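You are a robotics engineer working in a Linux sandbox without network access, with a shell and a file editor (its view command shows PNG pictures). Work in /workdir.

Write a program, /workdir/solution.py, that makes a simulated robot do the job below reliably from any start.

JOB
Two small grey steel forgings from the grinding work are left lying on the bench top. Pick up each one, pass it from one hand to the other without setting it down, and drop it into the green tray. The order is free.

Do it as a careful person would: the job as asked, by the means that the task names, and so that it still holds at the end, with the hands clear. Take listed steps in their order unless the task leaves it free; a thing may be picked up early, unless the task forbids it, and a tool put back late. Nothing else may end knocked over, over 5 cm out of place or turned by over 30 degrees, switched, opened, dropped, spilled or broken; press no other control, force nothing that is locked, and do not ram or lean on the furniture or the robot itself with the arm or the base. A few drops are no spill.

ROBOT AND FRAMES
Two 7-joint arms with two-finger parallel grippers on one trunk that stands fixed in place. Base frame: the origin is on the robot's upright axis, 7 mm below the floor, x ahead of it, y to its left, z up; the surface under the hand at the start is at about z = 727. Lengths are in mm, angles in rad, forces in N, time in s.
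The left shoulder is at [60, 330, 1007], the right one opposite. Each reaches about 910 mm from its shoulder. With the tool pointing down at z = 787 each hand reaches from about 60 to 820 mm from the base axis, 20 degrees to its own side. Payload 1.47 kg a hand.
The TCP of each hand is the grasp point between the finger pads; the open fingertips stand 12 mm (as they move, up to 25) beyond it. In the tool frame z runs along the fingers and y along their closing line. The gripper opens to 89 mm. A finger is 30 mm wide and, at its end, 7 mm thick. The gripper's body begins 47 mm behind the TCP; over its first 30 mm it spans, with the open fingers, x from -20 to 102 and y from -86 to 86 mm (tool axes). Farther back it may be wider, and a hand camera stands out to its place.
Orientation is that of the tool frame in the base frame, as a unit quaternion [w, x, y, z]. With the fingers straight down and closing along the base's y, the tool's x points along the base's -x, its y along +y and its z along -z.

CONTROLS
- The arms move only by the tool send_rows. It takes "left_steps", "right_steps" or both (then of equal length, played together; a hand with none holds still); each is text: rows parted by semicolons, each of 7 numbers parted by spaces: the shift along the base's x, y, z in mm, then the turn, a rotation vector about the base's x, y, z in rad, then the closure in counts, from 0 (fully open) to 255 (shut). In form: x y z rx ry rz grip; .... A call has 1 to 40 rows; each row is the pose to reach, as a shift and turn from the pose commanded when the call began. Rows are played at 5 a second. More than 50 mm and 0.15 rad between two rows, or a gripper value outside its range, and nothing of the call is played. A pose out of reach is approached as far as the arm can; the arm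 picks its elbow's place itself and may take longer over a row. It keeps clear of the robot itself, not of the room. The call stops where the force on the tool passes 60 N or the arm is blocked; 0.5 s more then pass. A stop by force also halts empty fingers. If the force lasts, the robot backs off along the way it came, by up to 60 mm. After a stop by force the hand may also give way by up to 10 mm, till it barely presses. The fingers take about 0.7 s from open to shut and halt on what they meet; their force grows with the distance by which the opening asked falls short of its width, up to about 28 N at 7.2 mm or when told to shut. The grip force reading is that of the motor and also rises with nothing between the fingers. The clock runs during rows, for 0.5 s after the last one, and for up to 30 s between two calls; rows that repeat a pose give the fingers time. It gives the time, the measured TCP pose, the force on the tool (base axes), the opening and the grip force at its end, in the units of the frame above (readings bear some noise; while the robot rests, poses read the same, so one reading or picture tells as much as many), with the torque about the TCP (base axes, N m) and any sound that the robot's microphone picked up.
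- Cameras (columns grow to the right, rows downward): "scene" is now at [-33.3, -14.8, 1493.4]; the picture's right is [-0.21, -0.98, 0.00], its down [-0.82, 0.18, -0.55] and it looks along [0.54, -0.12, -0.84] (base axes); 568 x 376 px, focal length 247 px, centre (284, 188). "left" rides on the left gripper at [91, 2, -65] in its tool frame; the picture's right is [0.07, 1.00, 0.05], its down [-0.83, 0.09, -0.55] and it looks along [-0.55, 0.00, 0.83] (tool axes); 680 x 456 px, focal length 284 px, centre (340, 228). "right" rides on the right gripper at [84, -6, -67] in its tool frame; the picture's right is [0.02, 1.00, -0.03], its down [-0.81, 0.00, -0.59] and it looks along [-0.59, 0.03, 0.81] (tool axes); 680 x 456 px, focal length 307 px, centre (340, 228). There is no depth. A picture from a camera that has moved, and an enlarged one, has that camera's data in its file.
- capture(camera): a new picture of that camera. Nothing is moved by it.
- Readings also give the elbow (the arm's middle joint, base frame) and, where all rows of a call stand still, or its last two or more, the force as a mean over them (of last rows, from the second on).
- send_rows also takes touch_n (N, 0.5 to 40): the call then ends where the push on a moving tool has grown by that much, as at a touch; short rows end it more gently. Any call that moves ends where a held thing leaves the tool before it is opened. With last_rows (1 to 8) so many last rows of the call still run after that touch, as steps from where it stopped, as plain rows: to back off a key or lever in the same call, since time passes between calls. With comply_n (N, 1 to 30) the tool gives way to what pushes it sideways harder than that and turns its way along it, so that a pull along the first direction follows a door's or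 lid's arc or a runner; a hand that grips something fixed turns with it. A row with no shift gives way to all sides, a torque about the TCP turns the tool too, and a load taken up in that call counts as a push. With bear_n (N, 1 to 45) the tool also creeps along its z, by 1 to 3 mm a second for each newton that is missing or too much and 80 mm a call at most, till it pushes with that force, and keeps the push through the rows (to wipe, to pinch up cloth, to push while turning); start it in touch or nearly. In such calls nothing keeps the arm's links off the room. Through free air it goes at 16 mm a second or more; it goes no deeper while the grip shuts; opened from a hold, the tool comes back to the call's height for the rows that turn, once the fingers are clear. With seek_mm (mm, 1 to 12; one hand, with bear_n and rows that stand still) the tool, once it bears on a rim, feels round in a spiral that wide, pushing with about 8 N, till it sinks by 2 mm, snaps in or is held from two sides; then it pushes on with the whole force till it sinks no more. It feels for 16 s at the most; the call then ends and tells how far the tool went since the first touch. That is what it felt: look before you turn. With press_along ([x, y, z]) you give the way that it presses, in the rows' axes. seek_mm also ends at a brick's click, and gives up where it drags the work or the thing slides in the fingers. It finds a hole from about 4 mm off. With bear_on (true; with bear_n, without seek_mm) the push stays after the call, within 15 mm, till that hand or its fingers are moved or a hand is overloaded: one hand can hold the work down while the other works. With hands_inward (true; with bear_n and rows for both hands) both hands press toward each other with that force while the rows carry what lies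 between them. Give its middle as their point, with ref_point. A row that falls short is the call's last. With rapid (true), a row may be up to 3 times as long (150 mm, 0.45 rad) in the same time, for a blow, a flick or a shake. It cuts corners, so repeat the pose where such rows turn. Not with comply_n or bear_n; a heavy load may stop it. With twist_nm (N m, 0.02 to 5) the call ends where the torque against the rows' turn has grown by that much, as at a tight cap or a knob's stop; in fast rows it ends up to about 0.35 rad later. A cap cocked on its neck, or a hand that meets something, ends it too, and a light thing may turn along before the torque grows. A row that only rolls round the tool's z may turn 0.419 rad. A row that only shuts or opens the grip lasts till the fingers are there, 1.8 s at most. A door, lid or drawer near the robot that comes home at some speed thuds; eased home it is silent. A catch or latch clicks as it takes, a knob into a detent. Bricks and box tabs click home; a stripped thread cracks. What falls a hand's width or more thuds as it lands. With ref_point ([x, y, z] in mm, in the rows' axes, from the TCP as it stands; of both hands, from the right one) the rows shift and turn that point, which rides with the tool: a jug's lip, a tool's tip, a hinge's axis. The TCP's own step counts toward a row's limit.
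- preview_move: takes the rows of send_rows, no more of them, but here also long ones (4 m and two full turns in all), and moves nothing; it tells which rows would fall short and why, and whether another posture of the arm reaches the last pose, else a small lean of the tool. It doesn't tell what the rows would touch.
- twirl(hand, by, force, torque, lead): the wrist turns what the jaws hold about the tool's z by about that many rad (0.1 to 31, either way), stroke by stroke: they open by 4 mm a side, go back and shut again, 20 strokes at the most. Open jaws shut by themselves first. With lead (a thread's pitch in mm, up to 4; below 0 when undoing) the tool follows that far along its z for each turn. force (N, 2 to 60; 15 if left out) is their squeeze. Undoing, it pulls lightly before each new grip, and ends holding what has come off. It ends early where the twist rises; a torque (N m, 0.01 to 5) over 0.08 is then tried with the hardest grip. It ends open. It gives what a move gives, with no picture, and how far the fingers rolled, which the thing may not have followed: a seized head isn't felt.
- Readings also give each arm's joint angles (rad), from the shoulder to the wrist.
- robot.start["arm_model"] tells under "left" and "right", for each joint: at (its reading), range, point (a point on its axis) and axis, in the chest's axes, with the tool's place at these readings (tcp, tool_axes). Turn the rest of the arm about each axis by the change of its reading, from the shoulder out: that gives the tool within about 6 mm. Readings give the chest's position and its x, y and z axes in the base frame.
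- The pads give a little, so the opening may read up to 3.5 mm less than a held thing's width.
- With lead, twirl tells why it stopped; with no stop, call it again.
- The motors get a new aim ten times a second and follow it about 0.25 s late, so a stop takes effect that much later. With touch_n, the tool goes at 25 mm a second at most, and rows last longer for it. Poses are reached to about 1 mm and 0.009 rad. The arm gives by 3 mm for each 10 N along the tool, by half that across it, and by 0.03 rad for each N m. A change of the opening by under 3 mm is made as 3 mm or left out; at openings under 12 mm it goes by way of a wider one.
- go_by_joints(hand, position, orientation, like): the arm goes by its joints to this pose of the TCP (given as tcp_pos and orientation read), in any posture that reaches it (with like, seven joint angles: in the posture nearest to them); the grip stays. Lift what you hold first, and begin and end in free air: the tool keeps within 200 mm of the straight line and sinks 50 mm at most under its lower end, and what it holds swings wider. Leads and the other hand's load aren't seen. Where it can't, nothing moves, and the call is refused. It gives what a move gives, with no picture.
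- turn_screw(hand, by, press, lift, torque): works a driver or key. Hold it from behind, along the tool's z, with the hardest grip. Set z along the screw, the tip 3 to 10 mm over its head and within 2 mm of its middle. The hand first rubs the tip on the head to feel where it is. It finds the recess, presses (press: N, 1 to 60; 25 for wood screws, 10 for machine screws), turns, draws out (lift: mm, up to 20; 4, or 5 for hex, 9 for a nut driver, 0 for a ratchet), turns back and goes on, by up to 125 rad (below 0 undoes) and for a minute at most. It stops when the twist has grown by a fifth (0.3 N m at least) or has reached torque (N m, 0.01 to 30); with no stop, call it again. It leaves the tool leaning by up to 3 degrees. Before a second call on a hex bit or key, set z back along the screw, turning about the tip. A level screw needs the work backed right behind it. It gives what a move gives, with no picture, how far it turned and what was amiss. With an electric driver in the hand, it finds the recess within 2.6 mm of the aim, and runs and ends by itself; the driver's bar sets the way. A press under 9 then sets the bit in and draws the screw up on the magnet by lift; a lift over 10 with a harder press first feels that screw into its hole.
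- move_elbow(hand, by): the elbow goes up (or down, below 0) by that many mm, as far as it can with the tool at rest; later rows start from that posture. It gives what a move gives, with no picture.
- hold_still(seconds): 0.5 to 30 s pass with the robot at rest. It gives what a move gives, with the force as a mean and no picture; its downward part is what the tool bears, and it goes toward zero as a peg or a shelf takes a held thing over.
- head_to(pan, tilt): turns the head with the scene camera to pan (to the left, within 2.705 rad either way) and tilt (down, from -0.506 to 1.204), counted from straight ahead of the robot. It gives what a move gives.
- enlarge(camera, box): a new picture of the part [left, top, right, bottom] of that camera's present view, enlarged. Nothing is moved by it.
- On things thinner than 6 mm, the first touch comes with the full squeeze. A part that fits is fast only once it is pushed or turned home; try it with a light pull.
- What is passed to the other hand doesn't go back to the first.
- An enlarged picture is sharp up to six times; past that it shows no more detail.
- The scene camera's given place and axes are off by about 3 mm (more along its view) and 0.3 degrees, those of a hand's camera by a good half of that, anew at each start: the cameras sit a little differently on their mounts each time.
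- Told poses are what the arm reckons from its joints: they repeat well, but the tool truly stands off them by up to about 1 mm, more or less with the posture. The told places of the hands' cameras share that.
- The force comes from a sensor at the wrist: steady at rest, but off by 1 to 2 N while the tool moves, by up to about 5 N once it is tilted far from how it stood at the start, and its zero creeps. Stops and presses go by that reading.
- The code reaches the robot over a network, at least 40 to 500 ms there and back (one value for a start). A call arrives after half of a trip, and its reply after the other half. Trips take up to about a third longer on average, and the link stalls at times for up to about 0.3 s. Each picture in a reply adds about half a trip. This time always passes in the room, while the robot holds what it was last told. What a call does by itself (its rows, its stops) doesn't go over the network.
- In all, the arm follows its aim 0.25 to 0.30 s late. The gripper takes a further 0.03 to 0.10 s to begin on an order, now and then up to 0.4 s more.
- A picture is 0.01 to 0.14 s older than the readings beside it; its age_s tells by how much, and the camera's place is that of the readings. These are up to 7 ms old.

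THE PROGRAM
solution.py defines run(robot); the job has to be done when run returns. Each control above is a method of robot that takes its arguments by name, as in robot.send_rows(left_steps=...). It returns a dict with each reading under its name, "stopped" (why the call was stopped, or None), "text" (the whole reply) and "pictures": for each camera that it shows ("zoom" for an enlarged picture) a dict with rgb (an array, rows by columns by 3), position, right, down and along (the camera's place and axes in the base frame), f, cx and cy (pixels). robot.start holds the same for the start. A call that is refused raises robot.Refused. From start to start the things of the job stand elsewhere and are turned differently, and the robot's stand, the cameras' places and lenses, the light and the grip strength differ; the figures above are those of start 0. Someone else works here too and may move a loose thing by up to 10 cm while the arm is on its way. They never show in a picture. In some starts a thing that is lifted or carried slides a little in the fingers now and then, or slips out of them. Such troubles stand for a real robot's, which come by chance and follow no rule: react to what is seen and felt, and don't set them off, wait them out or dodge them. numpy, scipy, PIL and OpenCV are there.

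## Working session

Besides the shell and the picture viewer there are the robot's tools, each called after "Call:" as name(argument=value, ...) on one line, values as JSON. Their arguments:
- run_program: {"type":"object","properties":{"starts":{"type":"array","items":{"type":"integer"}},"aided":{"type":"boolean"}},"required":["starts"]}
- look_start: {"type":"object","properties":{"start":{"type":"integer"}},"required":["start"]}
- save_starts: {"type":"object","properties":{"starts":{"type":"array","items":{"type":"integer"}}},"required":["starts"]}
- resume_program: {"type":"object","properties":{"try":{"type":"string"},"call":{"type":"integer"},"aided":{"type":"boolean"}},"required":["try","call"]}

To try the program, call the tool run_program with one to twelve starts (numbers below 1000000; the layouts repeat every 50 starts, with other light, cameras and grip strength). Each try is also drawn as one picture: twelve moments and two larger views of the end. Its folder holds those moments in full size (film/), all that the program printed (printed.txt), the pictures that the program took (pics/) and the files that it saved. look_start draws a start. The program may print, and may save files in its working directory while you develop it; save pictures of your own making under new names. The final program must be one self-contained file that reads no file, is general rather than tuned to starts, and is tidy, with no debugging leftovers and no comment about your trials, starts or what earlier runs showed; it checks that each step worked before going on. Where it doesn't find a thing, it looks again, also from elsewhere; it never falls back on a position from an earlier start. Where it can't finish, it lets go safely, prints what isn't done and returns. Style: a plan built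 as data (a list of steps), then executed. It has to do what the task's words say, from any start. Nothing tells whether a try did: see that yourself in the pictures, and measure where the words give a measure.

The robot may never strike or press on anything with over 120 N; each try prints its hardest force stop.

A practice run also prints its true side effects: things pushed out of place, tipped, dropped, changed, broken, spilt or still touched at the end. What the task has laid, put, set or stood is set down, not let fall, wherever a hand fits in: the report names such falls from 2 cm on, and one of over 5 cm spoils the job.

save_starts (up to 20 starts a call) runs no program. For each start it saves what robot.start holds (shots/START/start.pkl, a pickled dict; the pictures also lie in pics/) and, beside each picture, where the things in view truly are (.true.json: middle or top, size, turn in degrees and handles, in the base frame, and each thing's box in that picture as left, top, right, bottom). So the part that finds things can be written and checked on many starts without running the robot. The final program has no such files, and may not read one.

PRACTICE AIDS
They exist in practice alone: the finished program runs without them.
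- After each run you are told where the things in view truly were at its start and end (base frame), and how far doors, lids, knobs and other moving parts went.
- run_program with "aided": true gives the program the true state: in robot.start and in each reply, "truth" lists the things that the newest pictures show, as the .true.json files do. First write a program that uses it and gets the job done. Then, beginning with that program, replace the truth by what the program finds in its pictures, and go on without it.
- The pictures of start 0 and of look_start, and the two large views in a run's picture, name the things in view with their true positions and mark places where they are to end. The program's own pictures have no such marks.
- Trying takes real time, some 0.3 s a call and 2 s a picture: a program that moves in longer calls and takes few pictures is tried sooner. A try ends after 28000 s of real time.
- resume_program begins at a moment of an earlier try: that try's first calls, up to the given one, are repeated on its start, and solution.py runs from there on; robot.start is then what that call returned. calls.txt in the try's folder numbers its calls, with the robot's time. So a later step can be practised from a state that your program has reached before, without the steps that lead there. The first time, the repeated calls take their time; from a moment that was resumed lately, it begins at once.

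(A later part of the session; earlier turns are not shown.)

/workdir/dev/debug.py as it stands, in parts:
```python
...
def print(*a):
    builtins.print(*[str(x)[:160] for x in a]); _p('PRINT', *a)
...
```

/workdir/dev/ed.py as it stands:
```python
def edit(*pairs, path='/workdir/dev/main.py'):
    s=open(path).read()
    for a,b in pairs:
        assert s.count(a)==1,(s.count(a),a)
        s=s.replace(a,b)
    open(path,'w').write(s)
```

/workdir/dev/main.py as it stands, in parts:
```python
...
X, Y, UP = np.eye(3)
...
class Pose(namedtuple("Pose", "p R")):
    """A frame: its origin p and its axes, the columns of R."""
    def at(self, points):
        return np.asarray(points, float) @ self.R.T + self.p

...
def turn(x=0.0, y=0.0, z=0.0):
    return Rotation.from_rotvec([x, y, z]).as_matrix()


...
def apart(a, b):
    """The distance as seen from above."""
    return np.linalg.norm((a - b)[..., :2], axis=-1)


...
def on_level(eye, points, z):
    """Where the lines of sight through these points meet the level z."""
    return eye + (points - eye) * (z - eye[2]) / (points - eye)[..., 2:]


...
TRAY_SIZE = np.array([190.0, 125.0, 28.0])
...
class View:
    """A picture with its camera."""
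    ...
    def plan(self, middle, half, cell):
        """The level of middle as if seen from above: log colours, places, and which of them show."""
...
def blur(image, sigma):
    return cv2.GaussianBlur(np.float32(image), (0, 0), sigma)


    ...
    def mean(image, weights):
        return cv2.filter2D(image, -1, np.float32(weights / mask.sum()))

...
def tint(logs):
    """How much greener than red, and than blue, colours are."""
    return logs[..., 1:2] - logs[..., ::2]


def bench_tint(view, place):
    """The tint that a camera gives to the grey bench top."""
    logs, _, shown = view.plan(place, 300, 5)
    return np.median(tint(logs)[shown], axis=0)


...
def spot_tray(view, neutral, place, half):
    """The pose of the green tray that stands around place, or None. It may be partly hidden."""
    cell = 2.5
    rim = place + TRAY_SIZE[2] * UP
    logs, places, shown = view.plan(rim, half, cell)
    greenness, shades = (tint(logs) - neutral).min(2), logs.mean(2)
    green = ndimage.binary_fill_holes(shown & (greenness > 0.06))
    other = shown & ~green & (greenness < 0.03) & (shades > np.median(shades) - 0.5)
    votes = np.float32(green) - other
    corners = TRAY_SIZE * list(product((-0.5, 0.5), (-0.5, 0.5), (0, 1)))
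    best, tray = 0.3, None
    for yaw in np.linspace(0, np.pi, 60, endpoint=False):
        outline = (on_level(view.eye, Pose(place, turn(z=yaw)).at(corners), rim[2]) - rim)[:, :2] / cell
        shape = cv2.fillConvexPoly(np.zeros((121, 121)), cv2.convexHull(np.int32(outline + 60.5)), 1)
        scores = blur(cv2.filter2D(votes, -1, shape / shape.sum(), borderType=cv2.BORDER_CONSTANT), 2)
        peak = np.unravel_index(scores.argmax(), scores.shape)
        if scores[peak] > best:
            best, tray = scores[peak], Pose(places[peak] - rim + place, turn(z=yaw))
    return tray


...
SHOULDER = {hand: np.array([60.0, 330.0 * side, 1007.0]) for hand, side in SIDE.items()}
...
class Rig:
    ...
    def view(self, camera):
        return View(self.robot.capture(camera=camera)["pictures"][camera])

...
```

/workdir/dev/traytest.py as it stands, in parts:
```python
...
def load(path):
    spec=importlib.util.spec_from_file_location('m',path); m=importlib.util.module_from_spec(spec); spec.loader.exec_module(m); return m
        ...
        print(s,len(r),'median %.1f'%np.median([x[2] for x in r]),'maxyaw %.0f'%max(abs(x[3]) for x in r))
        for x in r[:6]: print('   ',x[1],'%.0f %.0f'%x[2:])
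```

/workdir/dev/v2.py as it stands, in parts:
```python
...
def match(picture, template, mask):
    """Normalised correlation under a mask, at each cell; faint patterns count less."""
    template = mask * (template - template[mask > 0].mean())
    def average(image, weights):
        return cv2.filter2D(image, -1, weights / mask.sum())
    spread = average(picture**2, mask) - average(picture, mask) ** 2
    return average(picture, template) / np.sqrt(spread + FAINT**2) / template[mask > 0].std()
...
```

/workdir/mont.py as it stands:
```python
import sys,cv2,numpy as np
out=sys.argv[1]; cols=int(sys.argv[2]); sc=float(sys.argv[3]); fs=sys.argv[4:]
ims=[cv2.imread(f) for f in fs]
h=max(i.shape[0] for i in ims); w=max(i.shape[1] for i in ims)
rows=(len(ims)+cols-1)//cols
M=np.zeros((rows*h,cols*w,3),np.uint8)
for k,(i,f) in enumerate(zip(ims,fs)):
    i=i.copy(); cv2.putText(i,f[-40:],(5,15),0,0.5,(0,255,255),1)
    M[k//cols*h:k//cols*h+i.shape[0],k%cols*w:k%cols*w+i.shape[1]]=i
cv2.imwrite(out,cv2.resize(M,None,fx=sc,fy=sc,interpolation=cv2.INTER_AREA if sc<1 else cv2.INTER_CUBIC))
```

```bash
cd /workdir && for w in 0.3 0.5; do python - <<EOF
s=open('dev/main.py').read()
old='''    other = shown & ~green & (greenness < 0.03) & (shades > np.median(shades) - 0.5)
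    votes = np.float32(green) - other
'''
new='''    other = shown & ~green & (greenness < 0.03)
    dark = shades < np.median(shades) - 0.5  # may be the fingers, in front of the tray
    votes = np.float32(green - other * np.where(dark, $w, 1.0))
'''
assert old in s
open('/tmp/m_$w.py','w').write(s.replace(old,new))
EOF
sed -i "s/for x in r\[:6\]/for x in [x for x in r if '016_start106' not in x[1]][:8]/" dev/traytest.py; python dev/traytest.py /tmp/m_$w.py 8 5; done
```

```text
carry_to_tray 89 median 2.5 maxyaw 5
    runs/010_start25/pics/081_right.png 5 -4
    runs/009_start19/pics/032_right.png 5 -5
    runs/012_start105/pics/038_right.png 5 3
    runs/010_start21/pics/077_right.png 4 2
    runs/010_start24/pics/077_right.png 4 -2
    runs/012_start100/pics/038_right.png 4 -2
    runs/012_start103/pics/038_right.png 4 -3
    runs/011_start75/pics/164_right.png 4 2
check_tray 157 median 2.5 maxyaw 4
    runs/017_start106/pics/076_left.png 999 0
    runs/017_start106/pics/082_left.png 999 0
    runs/010_start21/pics/085_right.png 3 2
    runs/010_start24/pics/085_right.png 3 -2
    runs/010_start25/pics/089_right.png 3 -1
    runs/011_start27/pics/042_left.png 3 -0
    runs/012_start100/pics/047_right.png 3 1
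    runs/012_start102/pics/046_right.png 3 1
find_tray 118 median 6.6 maxyaw 5
    runs/011_start70/pics/005_scene.png 12 -1
    runs/011_start70/pics/051_scene.png 12 -1
    runs/012_start100/pics/005_scene.png 12 -2
    runs/012_start100/pics/051_scene.png 12 -2
    runs/018_start111/pics/005_scene.png 12 -1
    runs/012_start103/pics/005_scene.png 11 -3
    runs/012_start103/pics/052_scene.png 11 3
    runs/012_start105/pics/005_scene.png 10 3
carry_to_tray 89 median 2.5 maxyaw 5
    runs/011_start75/pics/164_right.png 6 2
    runs/010_start25/pics/081_right.png 5 -4
    runs/009_start19/pics/032_right.png 5 -5
    runs/012_start105/pics/038_right.png 5 3
    runs/010_start21/pics/077_right.png 4 2
    runs/012_start103/pics/038_right.png 4 -3
    runs/011_start29/pics/116_right.png 4 0
    runs/012_start104/pics/082_right.png 4 4
check_tray 157 median 2.5 maxyaw 4
    runs/017_start106/pics/076_left.png 999 0
    runs/017_start106/pics/082_left.png 999 0
    runs/018_start110/pics/225_right.png 4 -1
    runs/018_start110/pics/333_right.png 4 -1
    runs/010_start21/pics/085_right.png 3 2
    runs/010_start24/pics/085_right.png 3 -2
    runs/010_start25/pics/089_right.png 3 -1
    runs/012_start100/pics/047_right.png 3 1
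find_tray 118 median 6.7 maxyaw 5
    runs/011_start70/pics/051_scene.png 12 -1
    runs/012_start100/pics/005_scene.png 12 -2
    runs/012_start100/pics/051_scene.png 12 -2
    runs/011_start70/pics/005_scene.png 12 -1
    runs/018_start111/pics/005_scene.png 12 -1
    runs/018_start111/pics/055_scene.png 12 -1
    runs/012_start103/pics/005_scene.png 11 -3
    runs/012_start103/pics/052_scene.png 11 3
```

```bash
cd /workdir && cp /tmp/m_0.3.py dev/main.py && grep -v "^        T" runs/017_start106/log.txt | cut -c1-150 | sed -n 45,100p; P=runs/017_start106/pics; python mont.py /tmp/m.png 2 0.7 $P/076_left.png $P/082_left.png
```

```text
find_tray
  #24 82.3 head_to right [ 429.8 -429.9  959.8] w 50.0 0.0 F [-0.6, -0.2, 0.3]  
  #25 capture scene 
      spot_tray 0.4s [ 320.  -250.   723.9] 65 
check_tray
find_forging
  #26 enlarge scene 
      spot_forgings 12.0s 0.59F [789.9  75.6 731.4] -53; 0.55F [669.   46.1 731.4] 57; 0.45F [ 643.  -177.9  731.4] 28 0.59 0.55 0.45 0.39 0.36 0.33
  #27 98.6 send_rows left [674.5  99.2 815.3] w 88.8 0.0 F [0.1, -0.2, -0.3]  
  #28 capture left 
      spot_forgings 12.4s 0.77F [787.3  73.8 731.4] -55; 0.72F [667.7  46.1 731.4] 60 0.72 0.77 0.23 0.37 0.19 0.26
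  #29 113.2 send_rows left [631.4   9.  814.5] w 88.8 0.0 F [0.1, -0.2, 0.0]  
  #30 capture left 
      spot_forgings 12.4s 0.73F [667.7  47.4 731.4] 61; 0.61F [788.6  75.6 731.4] -55 0.73 0.61 0.29 0.32 0.30 0.26
      triangulate 0.0s (array([668.1,  46.6, 733.5]), np.float64(0.5428400069810361)) 
draw_clear
reach_for_forging
  #31 127.4 send_rows left [632.1   7.9 852.9] w 88.8 0.0 F [0.3, -0.2, -0.2]  
  #32 130.2 go_by_joints left [430.9 429.1 960.2] w 88.8 0.0 F [0.0, -0.3, -0.2]  
  #33 preview_move  every row is in reach
  #34 134.3 send_rows right [671.1  53.2 793.5] w 88.8 41.2 F [0.0, 0.1, -0.1]  
  #35 capture right 
      refine 1.7s 0.70F [668.1  46.6 733.5] 60 
      grasp right 26.0 tilt 0.10 seat [-9.  -0.  18.9] handle [-18.5   0.   -4.1]
pick_up
  #36 140.4 send_rows right [672.4  52.9 751.1] w 88.8 41.2 F [0.8, -0.6, 2.4] stopped in row 19 (right hand): the force on the tool changed by as muc
  #37 141.3 send_rows right [671.5  52.9 752.4] w 88.8 41.2 F [0.5, -0.2, 1.0]  
  #38 142.3 send_rows right [671.4  53.  752.6] w 88.8 26.0 F [0.0, 0.2, 0.0]  
  #39 143.4 send_rows right [671.5  53.1 821.6] w 88.8 26.0 F [-0.3, 0.4, -1.5]  
      floor 725.9 stereo 726.0
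hold_out
  #40 148.9 send_rows right [623.8 -43.3 840.2] w 88.8 26.0 F [-0.1, 0.4, -2.2]  
      meeting [624.  -24.  723.9]
take_over
  #41 151.9 send_rows left [624.4  39.6 902.8] w 50.0 26.0 F [-0.2, 0.0, 0.0]  
  #42 154.4 send_rows left [624.1  -2.6 861.4] w 50.0 26.0 F [-0.4, -0.2, -0.1]  
  #43 155.6 send_rows left [624.    0.  859.8] w 11.6 26.0 F [0.4, 2.5, -0.2]  
  #44 158.1 send_rows left [621.    7.4 851.6] w 11.2 26.0 F [-3.9, -5.7, 9.2]  
  #45 159.3 send_rows left [623.9   1.6 857.9] w 11.2 26.0 F [-1.0, 2.2, 1.0]  
  #46 160.3 send_rows left [623.8   0.7 857.6] w 26.0 26.0 F [-0.5, 0.1, 0.2]  
  #47 161.7 send_rows left [623.9   1.2 857.1] w 11.2 26.0 F [0.6, 1.5, 0.1]  
let_go
  #48 163.0 send_rows right [624.2 -43.5 840.1] w 11.2 51.2 F [0.2, 0.2, -1.3]  
  #49 164.2 send_rows right [ 623.6 -114.4  868.5] w 11.2 51.2 F [-0.1, 0.2, -1.3]  
  #50 166.3 go_by_joints right [ 429.2 -430.5  959.5] w 11.2 51.2 F [0.0, -0.1, -0.5]  
carry_to_tray
      CHAOS lose left
  #51 167.6 send_rows left [623.4   0.6 858. ] w 59.6 51.2 F [-0.5, -0.1, -0.1]  [('heard', 'thud')]
  #52 168.8 send_rows left [623.4   0.6 857.9] w 0.0 51.2 F [-0.2, -0.4, 0.1]  
  #53 preview_move  every row is in reach
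  #54 171.7 send_rows left [ 335.3 -200.5  849.2] w 0.0 51.2 F [0.1, 0.2, -0.3]  
PRINT Setback: the forging is not in the left hand
clear_hands
  #55 172.5 send_rows left [ 335.7 -200.9  854.3] w 0.0 51.2 F [0.1, -0.5, 0.3]  
  #56 175.8 go_by_joints left [430.6 429.1 960.3] w 0.0 51.2 F [-0.2, -0.1, 0.4]  
find_tray
```

View /tmp/m.png

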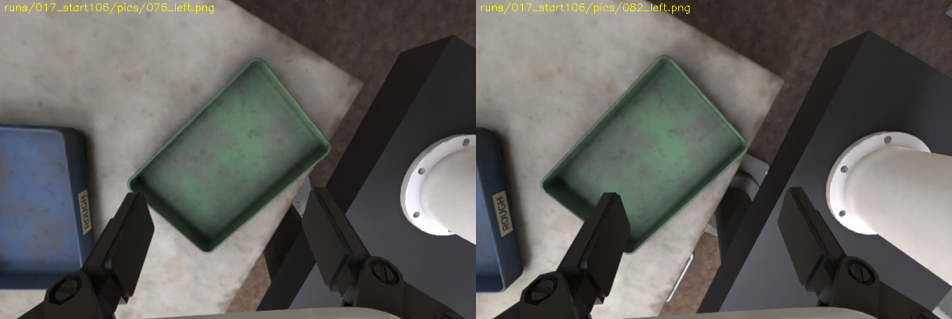

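```bash
cd /workdir && grep -n "spot_tray" runs/017_start106/log.txt | head -20; cat > /tmp/t.py <<'EOF'
import sys; sys.path.insert(0,'dev')
import json,numpy as np,cv2
from PIL import Image
import main as M
def pic(f):
    j=json.load(open(f[:-4]+'.json')); j['rgb']=np.array(Image.open(f).convert('RGB')); return j
d='runs/017_start106'
neutral={c:M.bench_tint(M.View(pic(d+'/pics/000_%s.png'%c)),np.array([560,0,727.])) for c in('left','right','scene')}
print(neutral)
ims=[]
for f in('076_left','079_left','082_left'):
    v=M.View(pic(d+'/pics/%s.png'%f)); place=np.array([320,-250,725.9])
    logs,places,shown=v.plan(place+28*M.UP,240,2.5)
    g=(M.tint(logs)-neutral['left']).min(2)
    print(f,M.spot_tray(v,neutral['left'],place,240), np.median(M.tint(logs)[150:180,100:130].reshape(-1,2),0))
    ims.append(np.hstack([np.uint8(np.exp(logs)-10).clip(0,255)[...,::-1],np.uint8(np.dstack([g>.03,g>.06,shown&(g<.03)])*255)]))
cv2.imwrite('/tmp/m.png',cv2.resize(np.vstack(ims),None,fx=1.6,fy=1.6))
EOF
python /tmp/t.py
```

```text
8:      spot_tray 0.4s [ 317.5 -247.5  727. ] 65 
55:      spot_tray 0.4s [ 320.  -250.   723.9] 65 
126:      spot_tray 0.3s [ 320.  -250.   723.9] 65 
130:      spot_tray 0.1s None 
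134:      spot_tray 0.1s [ 315.  -250.   723.9] 69 
138:      spot_tray 0.1s None 
201:      spot_tray 0.1s [ 315.  -250.   723.9] 65 
219:      spot_tray 0.2s [ 317.5 -250.   723.9] 65 
227:      spot_tray 0.4s [ 320.  -250.   723.9] 65 
285:      spot_tray 0.1s [ 315.  -250.   723.9] 65 
303:      spot_tray 0.1s [ 317.5 -250.   723.9] 65 
{'left': array([-0.06321073,  0.08342028], dtype=float32), 'right': array([-0.05537987,  0.03195095], dtype=float32), 'scene': array([-0.01322079,  0.10129833], dtype=float32)}
076_left Pose(p=array([ 317.5, -250. ,  725.9]), R=array([[ 0.40673664, -0.91354546,  0.        ],
       [ 0.91354546,  0.40673664,  0.        ],
       [ 0.        ,  0.        ,  1.        ]])) [-0.032763    0.03985691]
079_left Pose(p=array([ 317.5, -250. ,  725.9]), R=array([[ 0.35836795, -0.93358043,  0.        ],
       [ 0.93358043,  0.35836795,  0.        ],
       [ 0.        ,  0.        ,  1.        ]])) [-0.03274131  0.03052855]
082_left None [-0.03601003  0.03625464]
```

View /tmp/m.png

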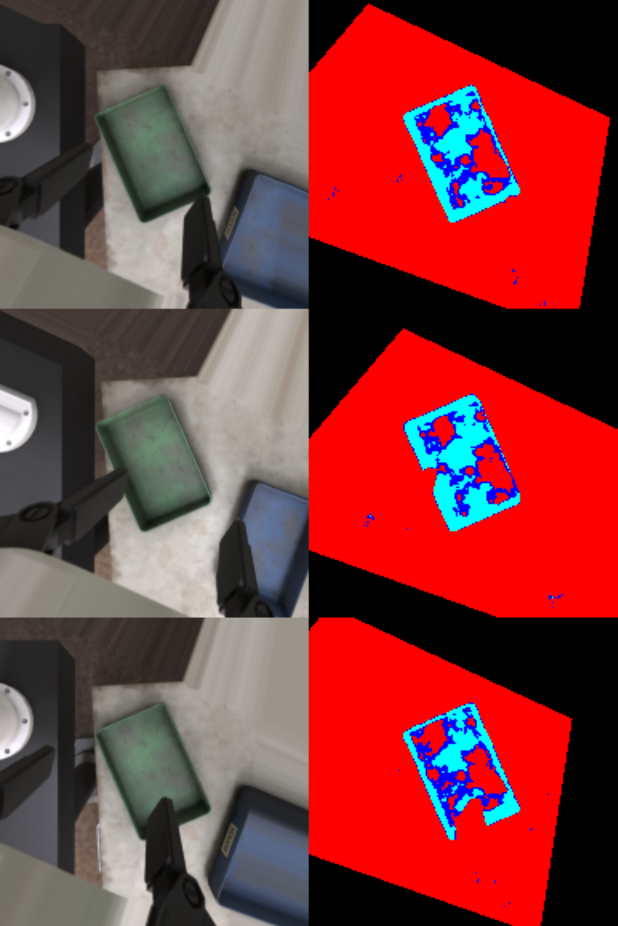

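```bash
cd /workdir && ls shots | tr '\n' ' '; cat > dev/traytest2.py <<'EOF'
import sys,re,glob,json,numpy as np,pickle,os,cv2
sys.path.insert(0,'dev')
from PIL import Image
from multiprocessing import Pool
import main as M
from main import *
def pic(f):
    j=json.load(open(f[:-4]+'.json')); j['rgb']=np.array(Image.open(f).convert('RGB')); return j
def variants(t,shades,shown):
    dark=shades<np.median(shades)-.5
    def v(g,hi,lo):
        green=ndimage.binary_fill_holes(shown&(g>hi)); other=shown&~green&(g<lo)
        return np.float32(green-other*np.where(dark,.3,1))
    mn,me=t.min(2),t.mean(2)
    return [v(mn,.06,.03), v(np.minimum(me,mn+.03),.06,.03), v(np.minimum(me,mn+.03),.05,.025), v(np.minimum(me,2*mn),.06,.03), v(np.minimum(me,2*mn+0.04-0.3*me),.05,.025)]
def fit(view,neutral,place,half,true):
    cell=2.5; rim=place+28*UP
    logs,places,shown=view.plan(rim,half,cell)
    corners = TRAY_SIZE * list(product((-0.5, 0.5), (-0.5, 0.5), (0, 1)))
    out=[]
    for votes in variants(tint(logs)-neutral,logs.mean(2),shown):
        top=-9
        for yaw in np.linspace(0,np.pi,30,endpoint=False):
            outline = (on_level(view.eye, Pose(place, turn(z=yaw)).at(corners), rim[2]) - rim)[:, :2] / cell
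            shape = cv2.fillConvexPoly(np.zeros((121, 121)), cv2.convexHull(np.int32(outline + 60.5)), 1)
            top=np.maximum(top,blur(cv2.filter2D(votes, -1, shape / shape.sum(), borderType=cv2.BORDER_CONSTANT), 2))
        near=apart(places,true)<170
        k=np.where(near,top,-9); pk=np.unravel_index(k.argmax(),k.shape)
        out.append((k.max(),top[~near].max(),apart(places[pk],true)))
    return out
def one(d):
    neutral={c:M.bench_tint(M.View(pic(d+'/pics/000_%s.png'%c)),np.array([560,0,727.])) for c in('left','right','scene')}
    if d.startswith('shots'):
        T=[t for t in (lambda j: j if isinstance(j,list) else j['things'])(json.load(open(d+'/pics/000_scene.true.json'))) if 'green tray' in t['name']]
        if not T: return []
        c=T[0].get('centre') or T[0].get('middle')
        return [('start',d,fit(View(pic(d+'/pics/000_scene.png')),neutral['scene'],np.array([560,0,727.]),520,np.array(c)))]
    L=open(d+'/log.txt').read().split('\n')
    T=re.findall(r"\('green', (\[.*?\]), (\S+),",'\n'.join(L))
    if not T: return []
    true=np.array(eval(T[0][0]))
    if max(np.linalg.norm(np.array(eval(t[0]))-true) for t in T)>3: return []
    z=true[2]-14
    fs=sorted(f for f in glob.glob(d+'/pics/*.png') if '/000_' not in f)
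    caps=[];step=''
    for l in L:
        if l and not l.startswith(' ') and not l.startswith('PRINT'): step=l
        if re.match(r'  #\d+ (capture|enlarge)',l): caps.append(step)
    if len(caps)!=len(fs): return []
    out=[]; first=True
    for s,f in zip(caps,fs):
        cam=f[:-4].split('_')[-1]
        if s=='find_tray' and first: first=False; out.append((s,f,fit(View(pic(f)),neutral[cam],np.array([560,0,z]),520,true)))
        elif s in('carry_to_tray','check_tray'): out.append((s,f,fit(View(pic(f)),neutral[cam],np.array([true[0]+8,true[1]+5,z]),240,true)))
    return out
if __name__=='__main__':
    ds=[d[:-8] for d in sorted(glob.glob('runs/*/log.txt'))]+sorted(glob.glob('shots/*'))
    R=sum(Pool().map(one,ds),[])
    for s in('carry_to_tray','check_tray','find_tray','start'):
        r=[x for x in R if x[0]==s]; A=np.array([x[2] for x in r]); print(s,len(r))
        for k in range(A.shape[1]):
            print('  v%d true low'%k,np.sort(A[:,k,0])[:4].round(2),r[A[:,k,0].argmin()][1][-30:],'false high',np.sort(A[:,k,1])[-3:].round(2),r[A[:,k,1].argmax()][1][-30:],'err',np.sort(A[:,k,2])[-2:].round())
EOF
head -c 400 shots/1/pics/000_scene.true.json; time python dev/traytest2.py
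```

```text
0 1 10 11 12 13 14 15 16 17 18 19 2 20 21 22 23 24 25 26 27 28 29 3 4 5 6 7 8 9 {"time_s": 0.0, "things": [{"name": "rocker forging", "centre": [795.0, 243.0, 732.0], "size": [53.0, 26.0, 15.0], "yaw": -24.0, "tilt": 7, "foot_top_z": [721.0, 743.0], "box": [186, 181, 192, 190]}, {"name": "green tray for ground parts", "centre": [406.0, -188.0, 739.0], "size": [190.0, 125.0, 28.0], "yaw": 166.0, "tilt": 0, "foot_top_z": [725.0, 753.0], "box": [283, 212, 317, 258]}, {"name": "rmultiprocessing.pool.RemoteTraceback: 
"""
Traceback (most recent call last):
  File "/workdir/dev/traytest2.py", line 34, in one
    T=[t for t in (lambda j: j if isinstance(j,list) else j['things'])(json.load(open(d+'/pics/000_scene.true.json'))) if 'green tray' in t['name']]
                                                                                 ~~~~^^^^^^^^^^^^^^^^^^^^^^^^^^^^^^^
FileNotFoundError: [Errno 2] No such file or directory: 'shots/17/pics/000_scene.true.json'
"""

The above exception was the direct cause of the following exception:

Traceback (most recent call last):
  File "/workdir/dev/traytest2.py", line 58, in <module>
    R=sum(Pool().map(one,ds),[])
          ~~~~~~~~~~^^^^^^^^
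FileNotFoundError: [Errno 2] No such file or directory: 'shots/17/pics/000_scene.true.json'

real	1m7.528s
user	2m8.725s
sys	0m1.302s
```

```bash
cd /workdir && sed -i "s#sorted(glob.glob('shots/\*'))#[f.split('/pics')[0] for f in sorted(glob.glob('shots/*/pics/000_scene.true.json'))]#" dev/traytest2.py && time python dev/traytest2.py
```

```text
carry_to_tray 89
  v0 true low [0.44 0.44 0.44 0.45] 18_start110/pics/094_right.png false high [0.07 0.08 0.08] 16_start106/pics/254_right.png err [5. 6.]
  v1 true low [0.44 0.44 0.45 0.45] 18_start110/pics/094_right.png false high [0.07 0.08 0.09] 16_start106/pics/254_right.png err [5. 5.]
  v2 true low [0.44 0.45 0.45 0.45] 18_start110/pics/094_right.png false high [0.08 0.09 0.09] 16_start106/pics/254_right.png err [ 7. 10.]
  v3 true low [0.44 0.44 0.45 0.45] 18_start110/pics/094_right.png false high [0.07 0.08 0.09] 16_start106/pics/254_right.png err [5. 5.]
  v4 true low [0.44 0.45 0.45 0.45] 18_start110/pics/094_right.png false high [0.08 0.08 0.09] 16_start106/pics/254_right.png err [ 7. 10.]
check_tray 157
  v0 true low [0.03 0.06 0.06 0.07] 017_start106/pics/082_left.png false high [0.04 0.04 0.06] 012_start100/pics/087_left.png err [3. 3.]
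  v1 true low [0.75 0.75 0.75 0.75] 12_start104/pics/161_right.png false high [0.04 0.04 0.06] 012_start100/pics/087_left.png err [3. 3.]
  v2 true low [0.76 0.76 0.76 0.76] 015_start104/pics/108_left.png false high [0.04 0.04 0.06] 012_start100/pics/087_left.png err [3. 3.]
  v3 true low [0.74 0.75 0.75 0.75] 016_start106/pics/133_left.png false high [0.04 0.04 0.06] 012_start100/pics/087_left.png err [3. 3.]
  v4 true low [0.76 0.76 0.76 0.76] 015_start104/pics/108_left.png false high [0.04 0.04 0.06] 012_start100/pics/087_left.png err [3. 3.]
find_tray 31
  v0 true low [0.74 0.75 0.76 0.77] 12_start102/pics/005_scene.png false high [-0.11 -0.1  -0.06] 009_start19/pics/005_scene.png err [12. 12.]
  v1 true low [0.78 0.78 0.79 0.79] 12_start102/pics/005_scene.png false high [0.05 0.13 0.15] 009_start19/pics/005_scene.png err [12. 12.]
  v2 true low [0.79 0.79 0.8  0.8 ] 12_start102/pics/005_scene.png false high [0.26 0.48 0.52] 18_start114/pics/005_scene.png err [12. 12.]
  v3 true low [0.77 0.77 0.79 0.79] 12_start102/pics/005_scene.png false high [0.03 0.11 0.13] 009_start19/pics/005_scene.png err [12. 12.]
  v4 true low [0.79 0.8  0.8  0.8 ] 12_start102/pics/005_scene.png false high [0.27 0.51 0.58] 18_start114/pics/005_scene.png err [12. 12.]
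start 28
  v0 true low [0.69 0.72 0.73 0.74] shots/13 false high [0. 0. 0.] shots/19 err [ 9. 10.]
  v1 true low [0.73 0.74 0.75 0.76] shots/13 false high [0.06 0.09 0.13] shots/19 err [10. 10.]
  v2 true low [0.75 0.75 0.76 0.77] shots/13 false high [0.29 0.29 0.37] shots/19 err [10. 10.]
  v3 true low [0.73 0.74 0.75 0.75] shots/13 false high [0.   0.01 0.1 ] shots/19 err [10. 10.]
  v4 true low [0.75 0.75 0.76 0.77] shots/2 false high [0.3  0.3  0.54] shots/19 err [10. 10.]
real	1m8.755s
user	2m13.048s
sys	0m1.363s
```

```bash
cd /workdir && cat > /tmp/t.py <<'EOF'
import sys; sys.path.insert(0,'dev')
import json,numpy as np,cv2
from PIL import Image
import main as M
def pic(f):
    j=json.load(open(f[:-4]+'.json')); j['rgb']=np.array(Image.open(f).convert('RGB')); return j
ims=[]
for d in('runs/018_start114','runs/009_start19'):
    n=M.bench_tint(M.View(pic(d+'/pics/000_scene.png')),np.array([560,0,727.]))
    v=M.View(pic(d+'/pics/005_scene.png')); place=np.array([560,0,727.])
    logs,places,shown=v.plan(place+28*M.UP,520,2.5)
    t=M.tint(logs)-n; g=np.minimum(t.mean(2),2*t.min(2))
    ims.append(np.hstack([np.uint8(np.exp(logs)-10).clip(0,255)[...,::-1],np.uint8(np.dstack([g>.03,g>.06,shown&(g<.03)])*255)]))
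cv2.imwrite('/tmp/m.png',np.vstack(ims))
EOF
python /tmp/t.py
```

```text
(no output)
```

View /tmp/m.png

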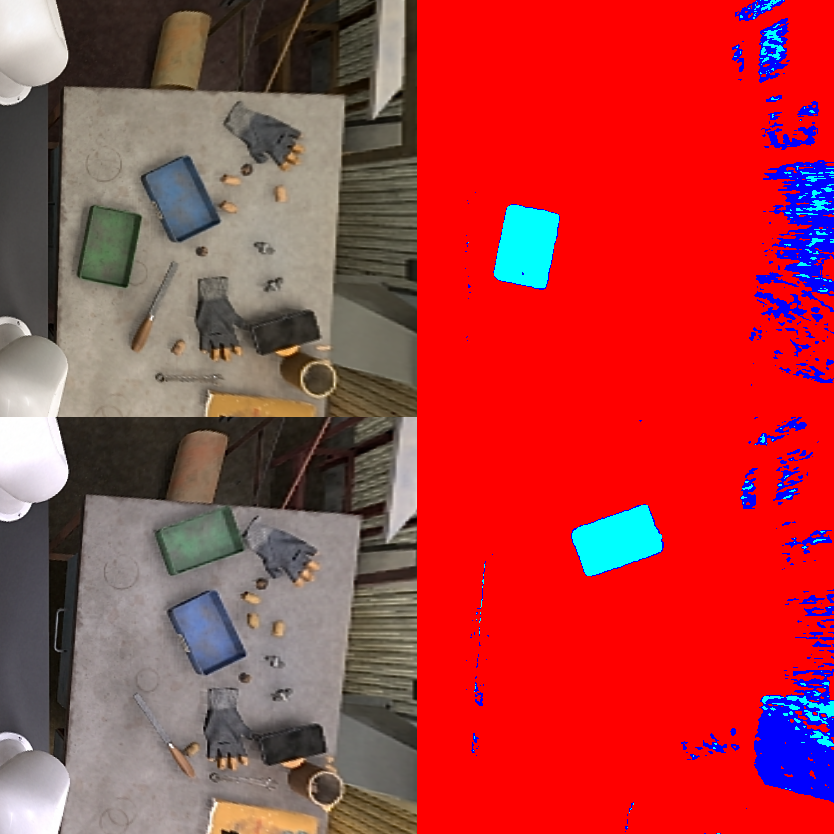

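```bash
cd /workdir/dev && python - <<'EOF'
from ed import edit
edit(('''    greenness, shades = (tint(logs) - neutral).min(2), logs.mean(2)
    green = ndimage.binary_fill_holes(shown & (greenness > 0.06))
''','''    tints, shades = tint(logs) - neutral, logs.mean(2)
    greenness = np.minimum(tints.mean(2), 2 * tints.min(2))
    green = ndimage.binary_fill_holes(shown & in_range(places) & (greenness > 0.06))
'''),
('''def in_reach(hand, pose):''','''def in_range(places):
    """Whether places on the bench are near enough for one of the arms."""
    return np.minimum(*(apart(places, shoulder) for shoulder in SHOULDER.values())) < 930


def in_reach(hand, pose):'''),
('''        near = min(apart(place, shoulder) for shoulder in SHOULDER.values()) < 930
''',''),
('return near and not waits','return in_range(place) and not waits'))
EOF
cd .. && sed -i "s/ if '016_start106' not in x\[1\]//; s/\]\[:8\]/][:3]/" dev/traytest.py && python dev/traytest.py dev/main.py 8 5 && python dev/traytest.py dev/main.py -70 70; cat dev/main.py dev/debug.py > solution.py
```

```text
carry_to_tray 89 median 2.5 maxyaw 4
    runs/010_start25/pics/081_right.png 5 -4
    runs/016_start106/pics/254_right.png 5 0
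    runs/012_start105/pics/038_right.png 5 3
check_tray 157 median 2.5 maxyaw 4
    runs/010_start21/pics/085_right.png 3 2
    runs/010_start24/pics/085_right.png 3 -2
    runs/011_start27/pics/042_left.png 3 -0
find_tray 118 median 6.9 maxyaw 5
    runs/011_start27/pics/005_scene.png 12 -0
    runs/011_start27/pics/046_scene.png 12 -0
    runs/011_start27/pics/084_scene.png 12 -0
carry_to_tray 89 median 5.0 maxyaw 11
    runs/015_start104/pics/139_right.png 18 -5
    runs/015_start107/pics/110_right.png 14 2
    runs/009_start19/pics/080_right.png 13 -2
check_tray 157 median 5.6 maxyaw 5
    runs/012_start104/pics/098_right.png 11 4
    runs/012_start104/pics/139_right.png 11 1
    runs/012_start104/pics/161_right.png 11 4
find_tray 118 median 6.9 maxyaw 5
    runs/011_start27/pics/005_scene.png 12 -0
    runs/011_start27/pics/046_scene.png 12 -0
    runs/011_start27/pics/084_scene.png 12 -0
```

Call:
run_program(starts=[110,118], aided=true)

```text
start 110: the program ran to its end; ended at 219 s after 78 calls; force stops 0; side effects: none; picture: runs/019_start110/film.png
truly, at the start (base frame, mm): rocker forging middle [759.0, 139.0, 719.0], turned -51.0 degrees; green tray for ground parts middle [323.0, -57.0, 725.0], turned -179.0 degrees; rocker forging middle [712.0, 35.0, 719.0], turned 10.0 degrees; blackened wad of tape middle [668.0, -165.0, 720.0], turned -89.0 degrees; taped finger guard middle [642.0, -126.0, 719.0], turned 21.0 degrees; right work glove middle [711.0, -252.0, 718.0]; taped finger guard middle [621.0, -79.0, 719.0], turned 70.0 degrees; taped finger guard middle [730.0, -82.0, 719.0], turned -26.0 degrees; taped finger guard middle [486.0, 339.0, 719.0], turned -20.0 degrees; flat file middle [424.0, 183.0, 719.0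], turned -44.0 degrees; blue tray for rough parts middle [513.0, -53.0, 725.0], turned -89.0 degrees; left work glove middle [590.0, 219.0, 718.0]; blackened wad of tape middle [638.0, 33.0, 719.0], turned -147.0 degrees; spanner middle [619.0, 369.0, 715.0], turned -9.0 degrees; mobile phone middle [746.0, 242.0, 740.0], turned -106.0 degrees; orange tape roll middle [750.0, 266.0, 723.0], turned -89.0 degrees
truly, at the end (base frame, mm): rocker forging middle [287.0, -58.0, 723.0], turned 96.0 degrees; green tray for ground parts middle [323.0, -57.0, 725.0], turned -179.0 degrees; rocker forging middle [365.0, -48.0, 723.0], turned 91.0 degrees; taped finger guard middle [486.0, 339.0, 719.0], turned -20.0 degrees; spanner middle [619.0, 369.0, 715.0], turned -9.0 degrees; flat file middle [424.0, 183.0, 719.0], turned -44.0 degrees; left work glove middle [590.0, 219.0, 718.0]; folded lime sack middle [694.0, 507.0, 715.0], its own corners [[551.0, 576.0, 712.0], [550.0, 575.0, 714.0], [552.0, 575.0, 716.0], [554.0, 576.0, 718.0]], 26% lying open; left bench drawer middle [330.0, 518.0, 601.0], slid to 0.0 (shut 0.0, open 280.0); right work glove middle [711.0, -252.0, 718.0]; mobile phone middle [746.0, 242.0, 740.0], turned -106.0 degrees; blackened wad of tape middle [668.0, -165.0, 720.0], turned -89.0 degrees; orange tape roll middle [750.0, 266.0, 723.0], turned -89.0 degrees; taped finger guard middle [642.0, -126.0, 719.0], turned 21.0 degrees; phone side key middle [745.0, 202.0, 740.0], slid to -0.0 (shut 0.0, open 1.0)
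truly, parts that move: left bench drawer slides from 0 (shut) to 280 (open) mm: 0 at the start, 0 to 0 on the way, 0 at the end; phone side key slides from 0 (shut) to 1 (open) mm: -0 at the start, -0 to -0 on the way, -0 at the end; right bench drawer slides from 0 (shut) to 280 (open) mm: 0 at the start, 0 to 0 on the way, 0 at the end
Done: pass one forging and drop it into the green tray
Done: pass the other and drop it into the green tray
Done: take the hands clear

start 118: the program ran to its end; ended at 206 s after 78 calls; force stops 0; side effects: none; picture: runs/019_start118/film.png
truly, at the start (base frame, mm): rocker forging middle [788.0, 80.0, 720.0], turned -60.0 degrees; green tray for ground parts middle [321.0, -5.0, 726.0], turned 11.0 degrees; rocker forging middle [737.0, -16.0, 720.0], turned 3.0 degrees; blue tray for rough parts middle [529.0, -80.0, 726.0], turned -96.0 degrees; flat file middle [509.0, 193.0, 720.0], turned -82.0 degrees; taped finger guard middle [619.0, -104.0, 720.0], turned 78.0 degrees; taped finger guard middle [660.0, -157.0, 720.0], turned -3.0 degrees; blackened wad of tape middle [668.0, -209.0, 721.0], turned -96.0 degrees; taped finger guard middle [567.0, 273.0, 720.0], turned -18.0 degrees; left work glove middle [637.0, 181.0, 719.0]; right work glove middle [701.0, -301.0, 719.0]; blackened wad of tape middle [657.0, 30.0, 720.0], turned -120.0 degrees; taped finger guard middle [740.0, -177.0, 720.0], turned -60.0 degrees; right bench drawer middle [362.0, -17.0, 603.0], slid to 0.0 (shut 0.0, open 280.0)
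truly, at the end (base frame, mm): rocker forging middle [286.0, -19.0, 724.0], turned 89.0 degrees; green tray for ground parts middle [321.0, -5.0, 726.0], turned 11.0 degrees; rocker forging middle [355.0, 5.0, 724.0], turned -92.0 degrees; flat file middle [509.0, 193.0, 720.0], turned -82.0 degrees; taped finger guard middle [567.0, 273.0, 720.0], turned -18.0 degrees; left bench drawer middle [416.0, 510.0, 603.0], slid to 0.0 (shut 0.0, open 280.0); spanner middle [694.0, 325.0, 716.0], turned 3.0 degrees; right work glove middle [701.0, -301.0, 719.0]; blackened wad of tape middle [668.0, -209.0, 721.0], turned -96.0 degrees; left work glove middle [637.0, 181.0, 719.0]; folded lime sack middle [776.0, 455.0, 716.0], its own corners [[642.0, 541.0, 713.0], [641.0, 540.0, 715.0], [643.0, 539.0, 717.0], [645.0, 540.0, 720.0]], 26% lying open; taped finger guard middle [660.0, -157.0, 720.0], turned -3.0 degrees; blue tray for rough parts middle [529.0, -80.0, 726.0], turned -96.0 degrees; taped finger guard middle [619.0, -104.0, 720.0], turned 78.0 degrees
truly, parts that move: right bench drawer slides from 0 (shut) to 280 (open) mm: 0 at the start, 0 to 0 on the way, 0 at the end; left bench drawer slides from 0 (shut) to 280 (open) mm: 0 at the start, 0 to 0 on the way, 0 at the end; phone side key slides from 0 (shut) to 1 (open) mm: -0 at the start, -0 to -0 on the way, -0 at the end
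Done: pass one forging and drop it into the green tray
Done: pass the other and drop it into the green tray
Done: take the hands clear
```

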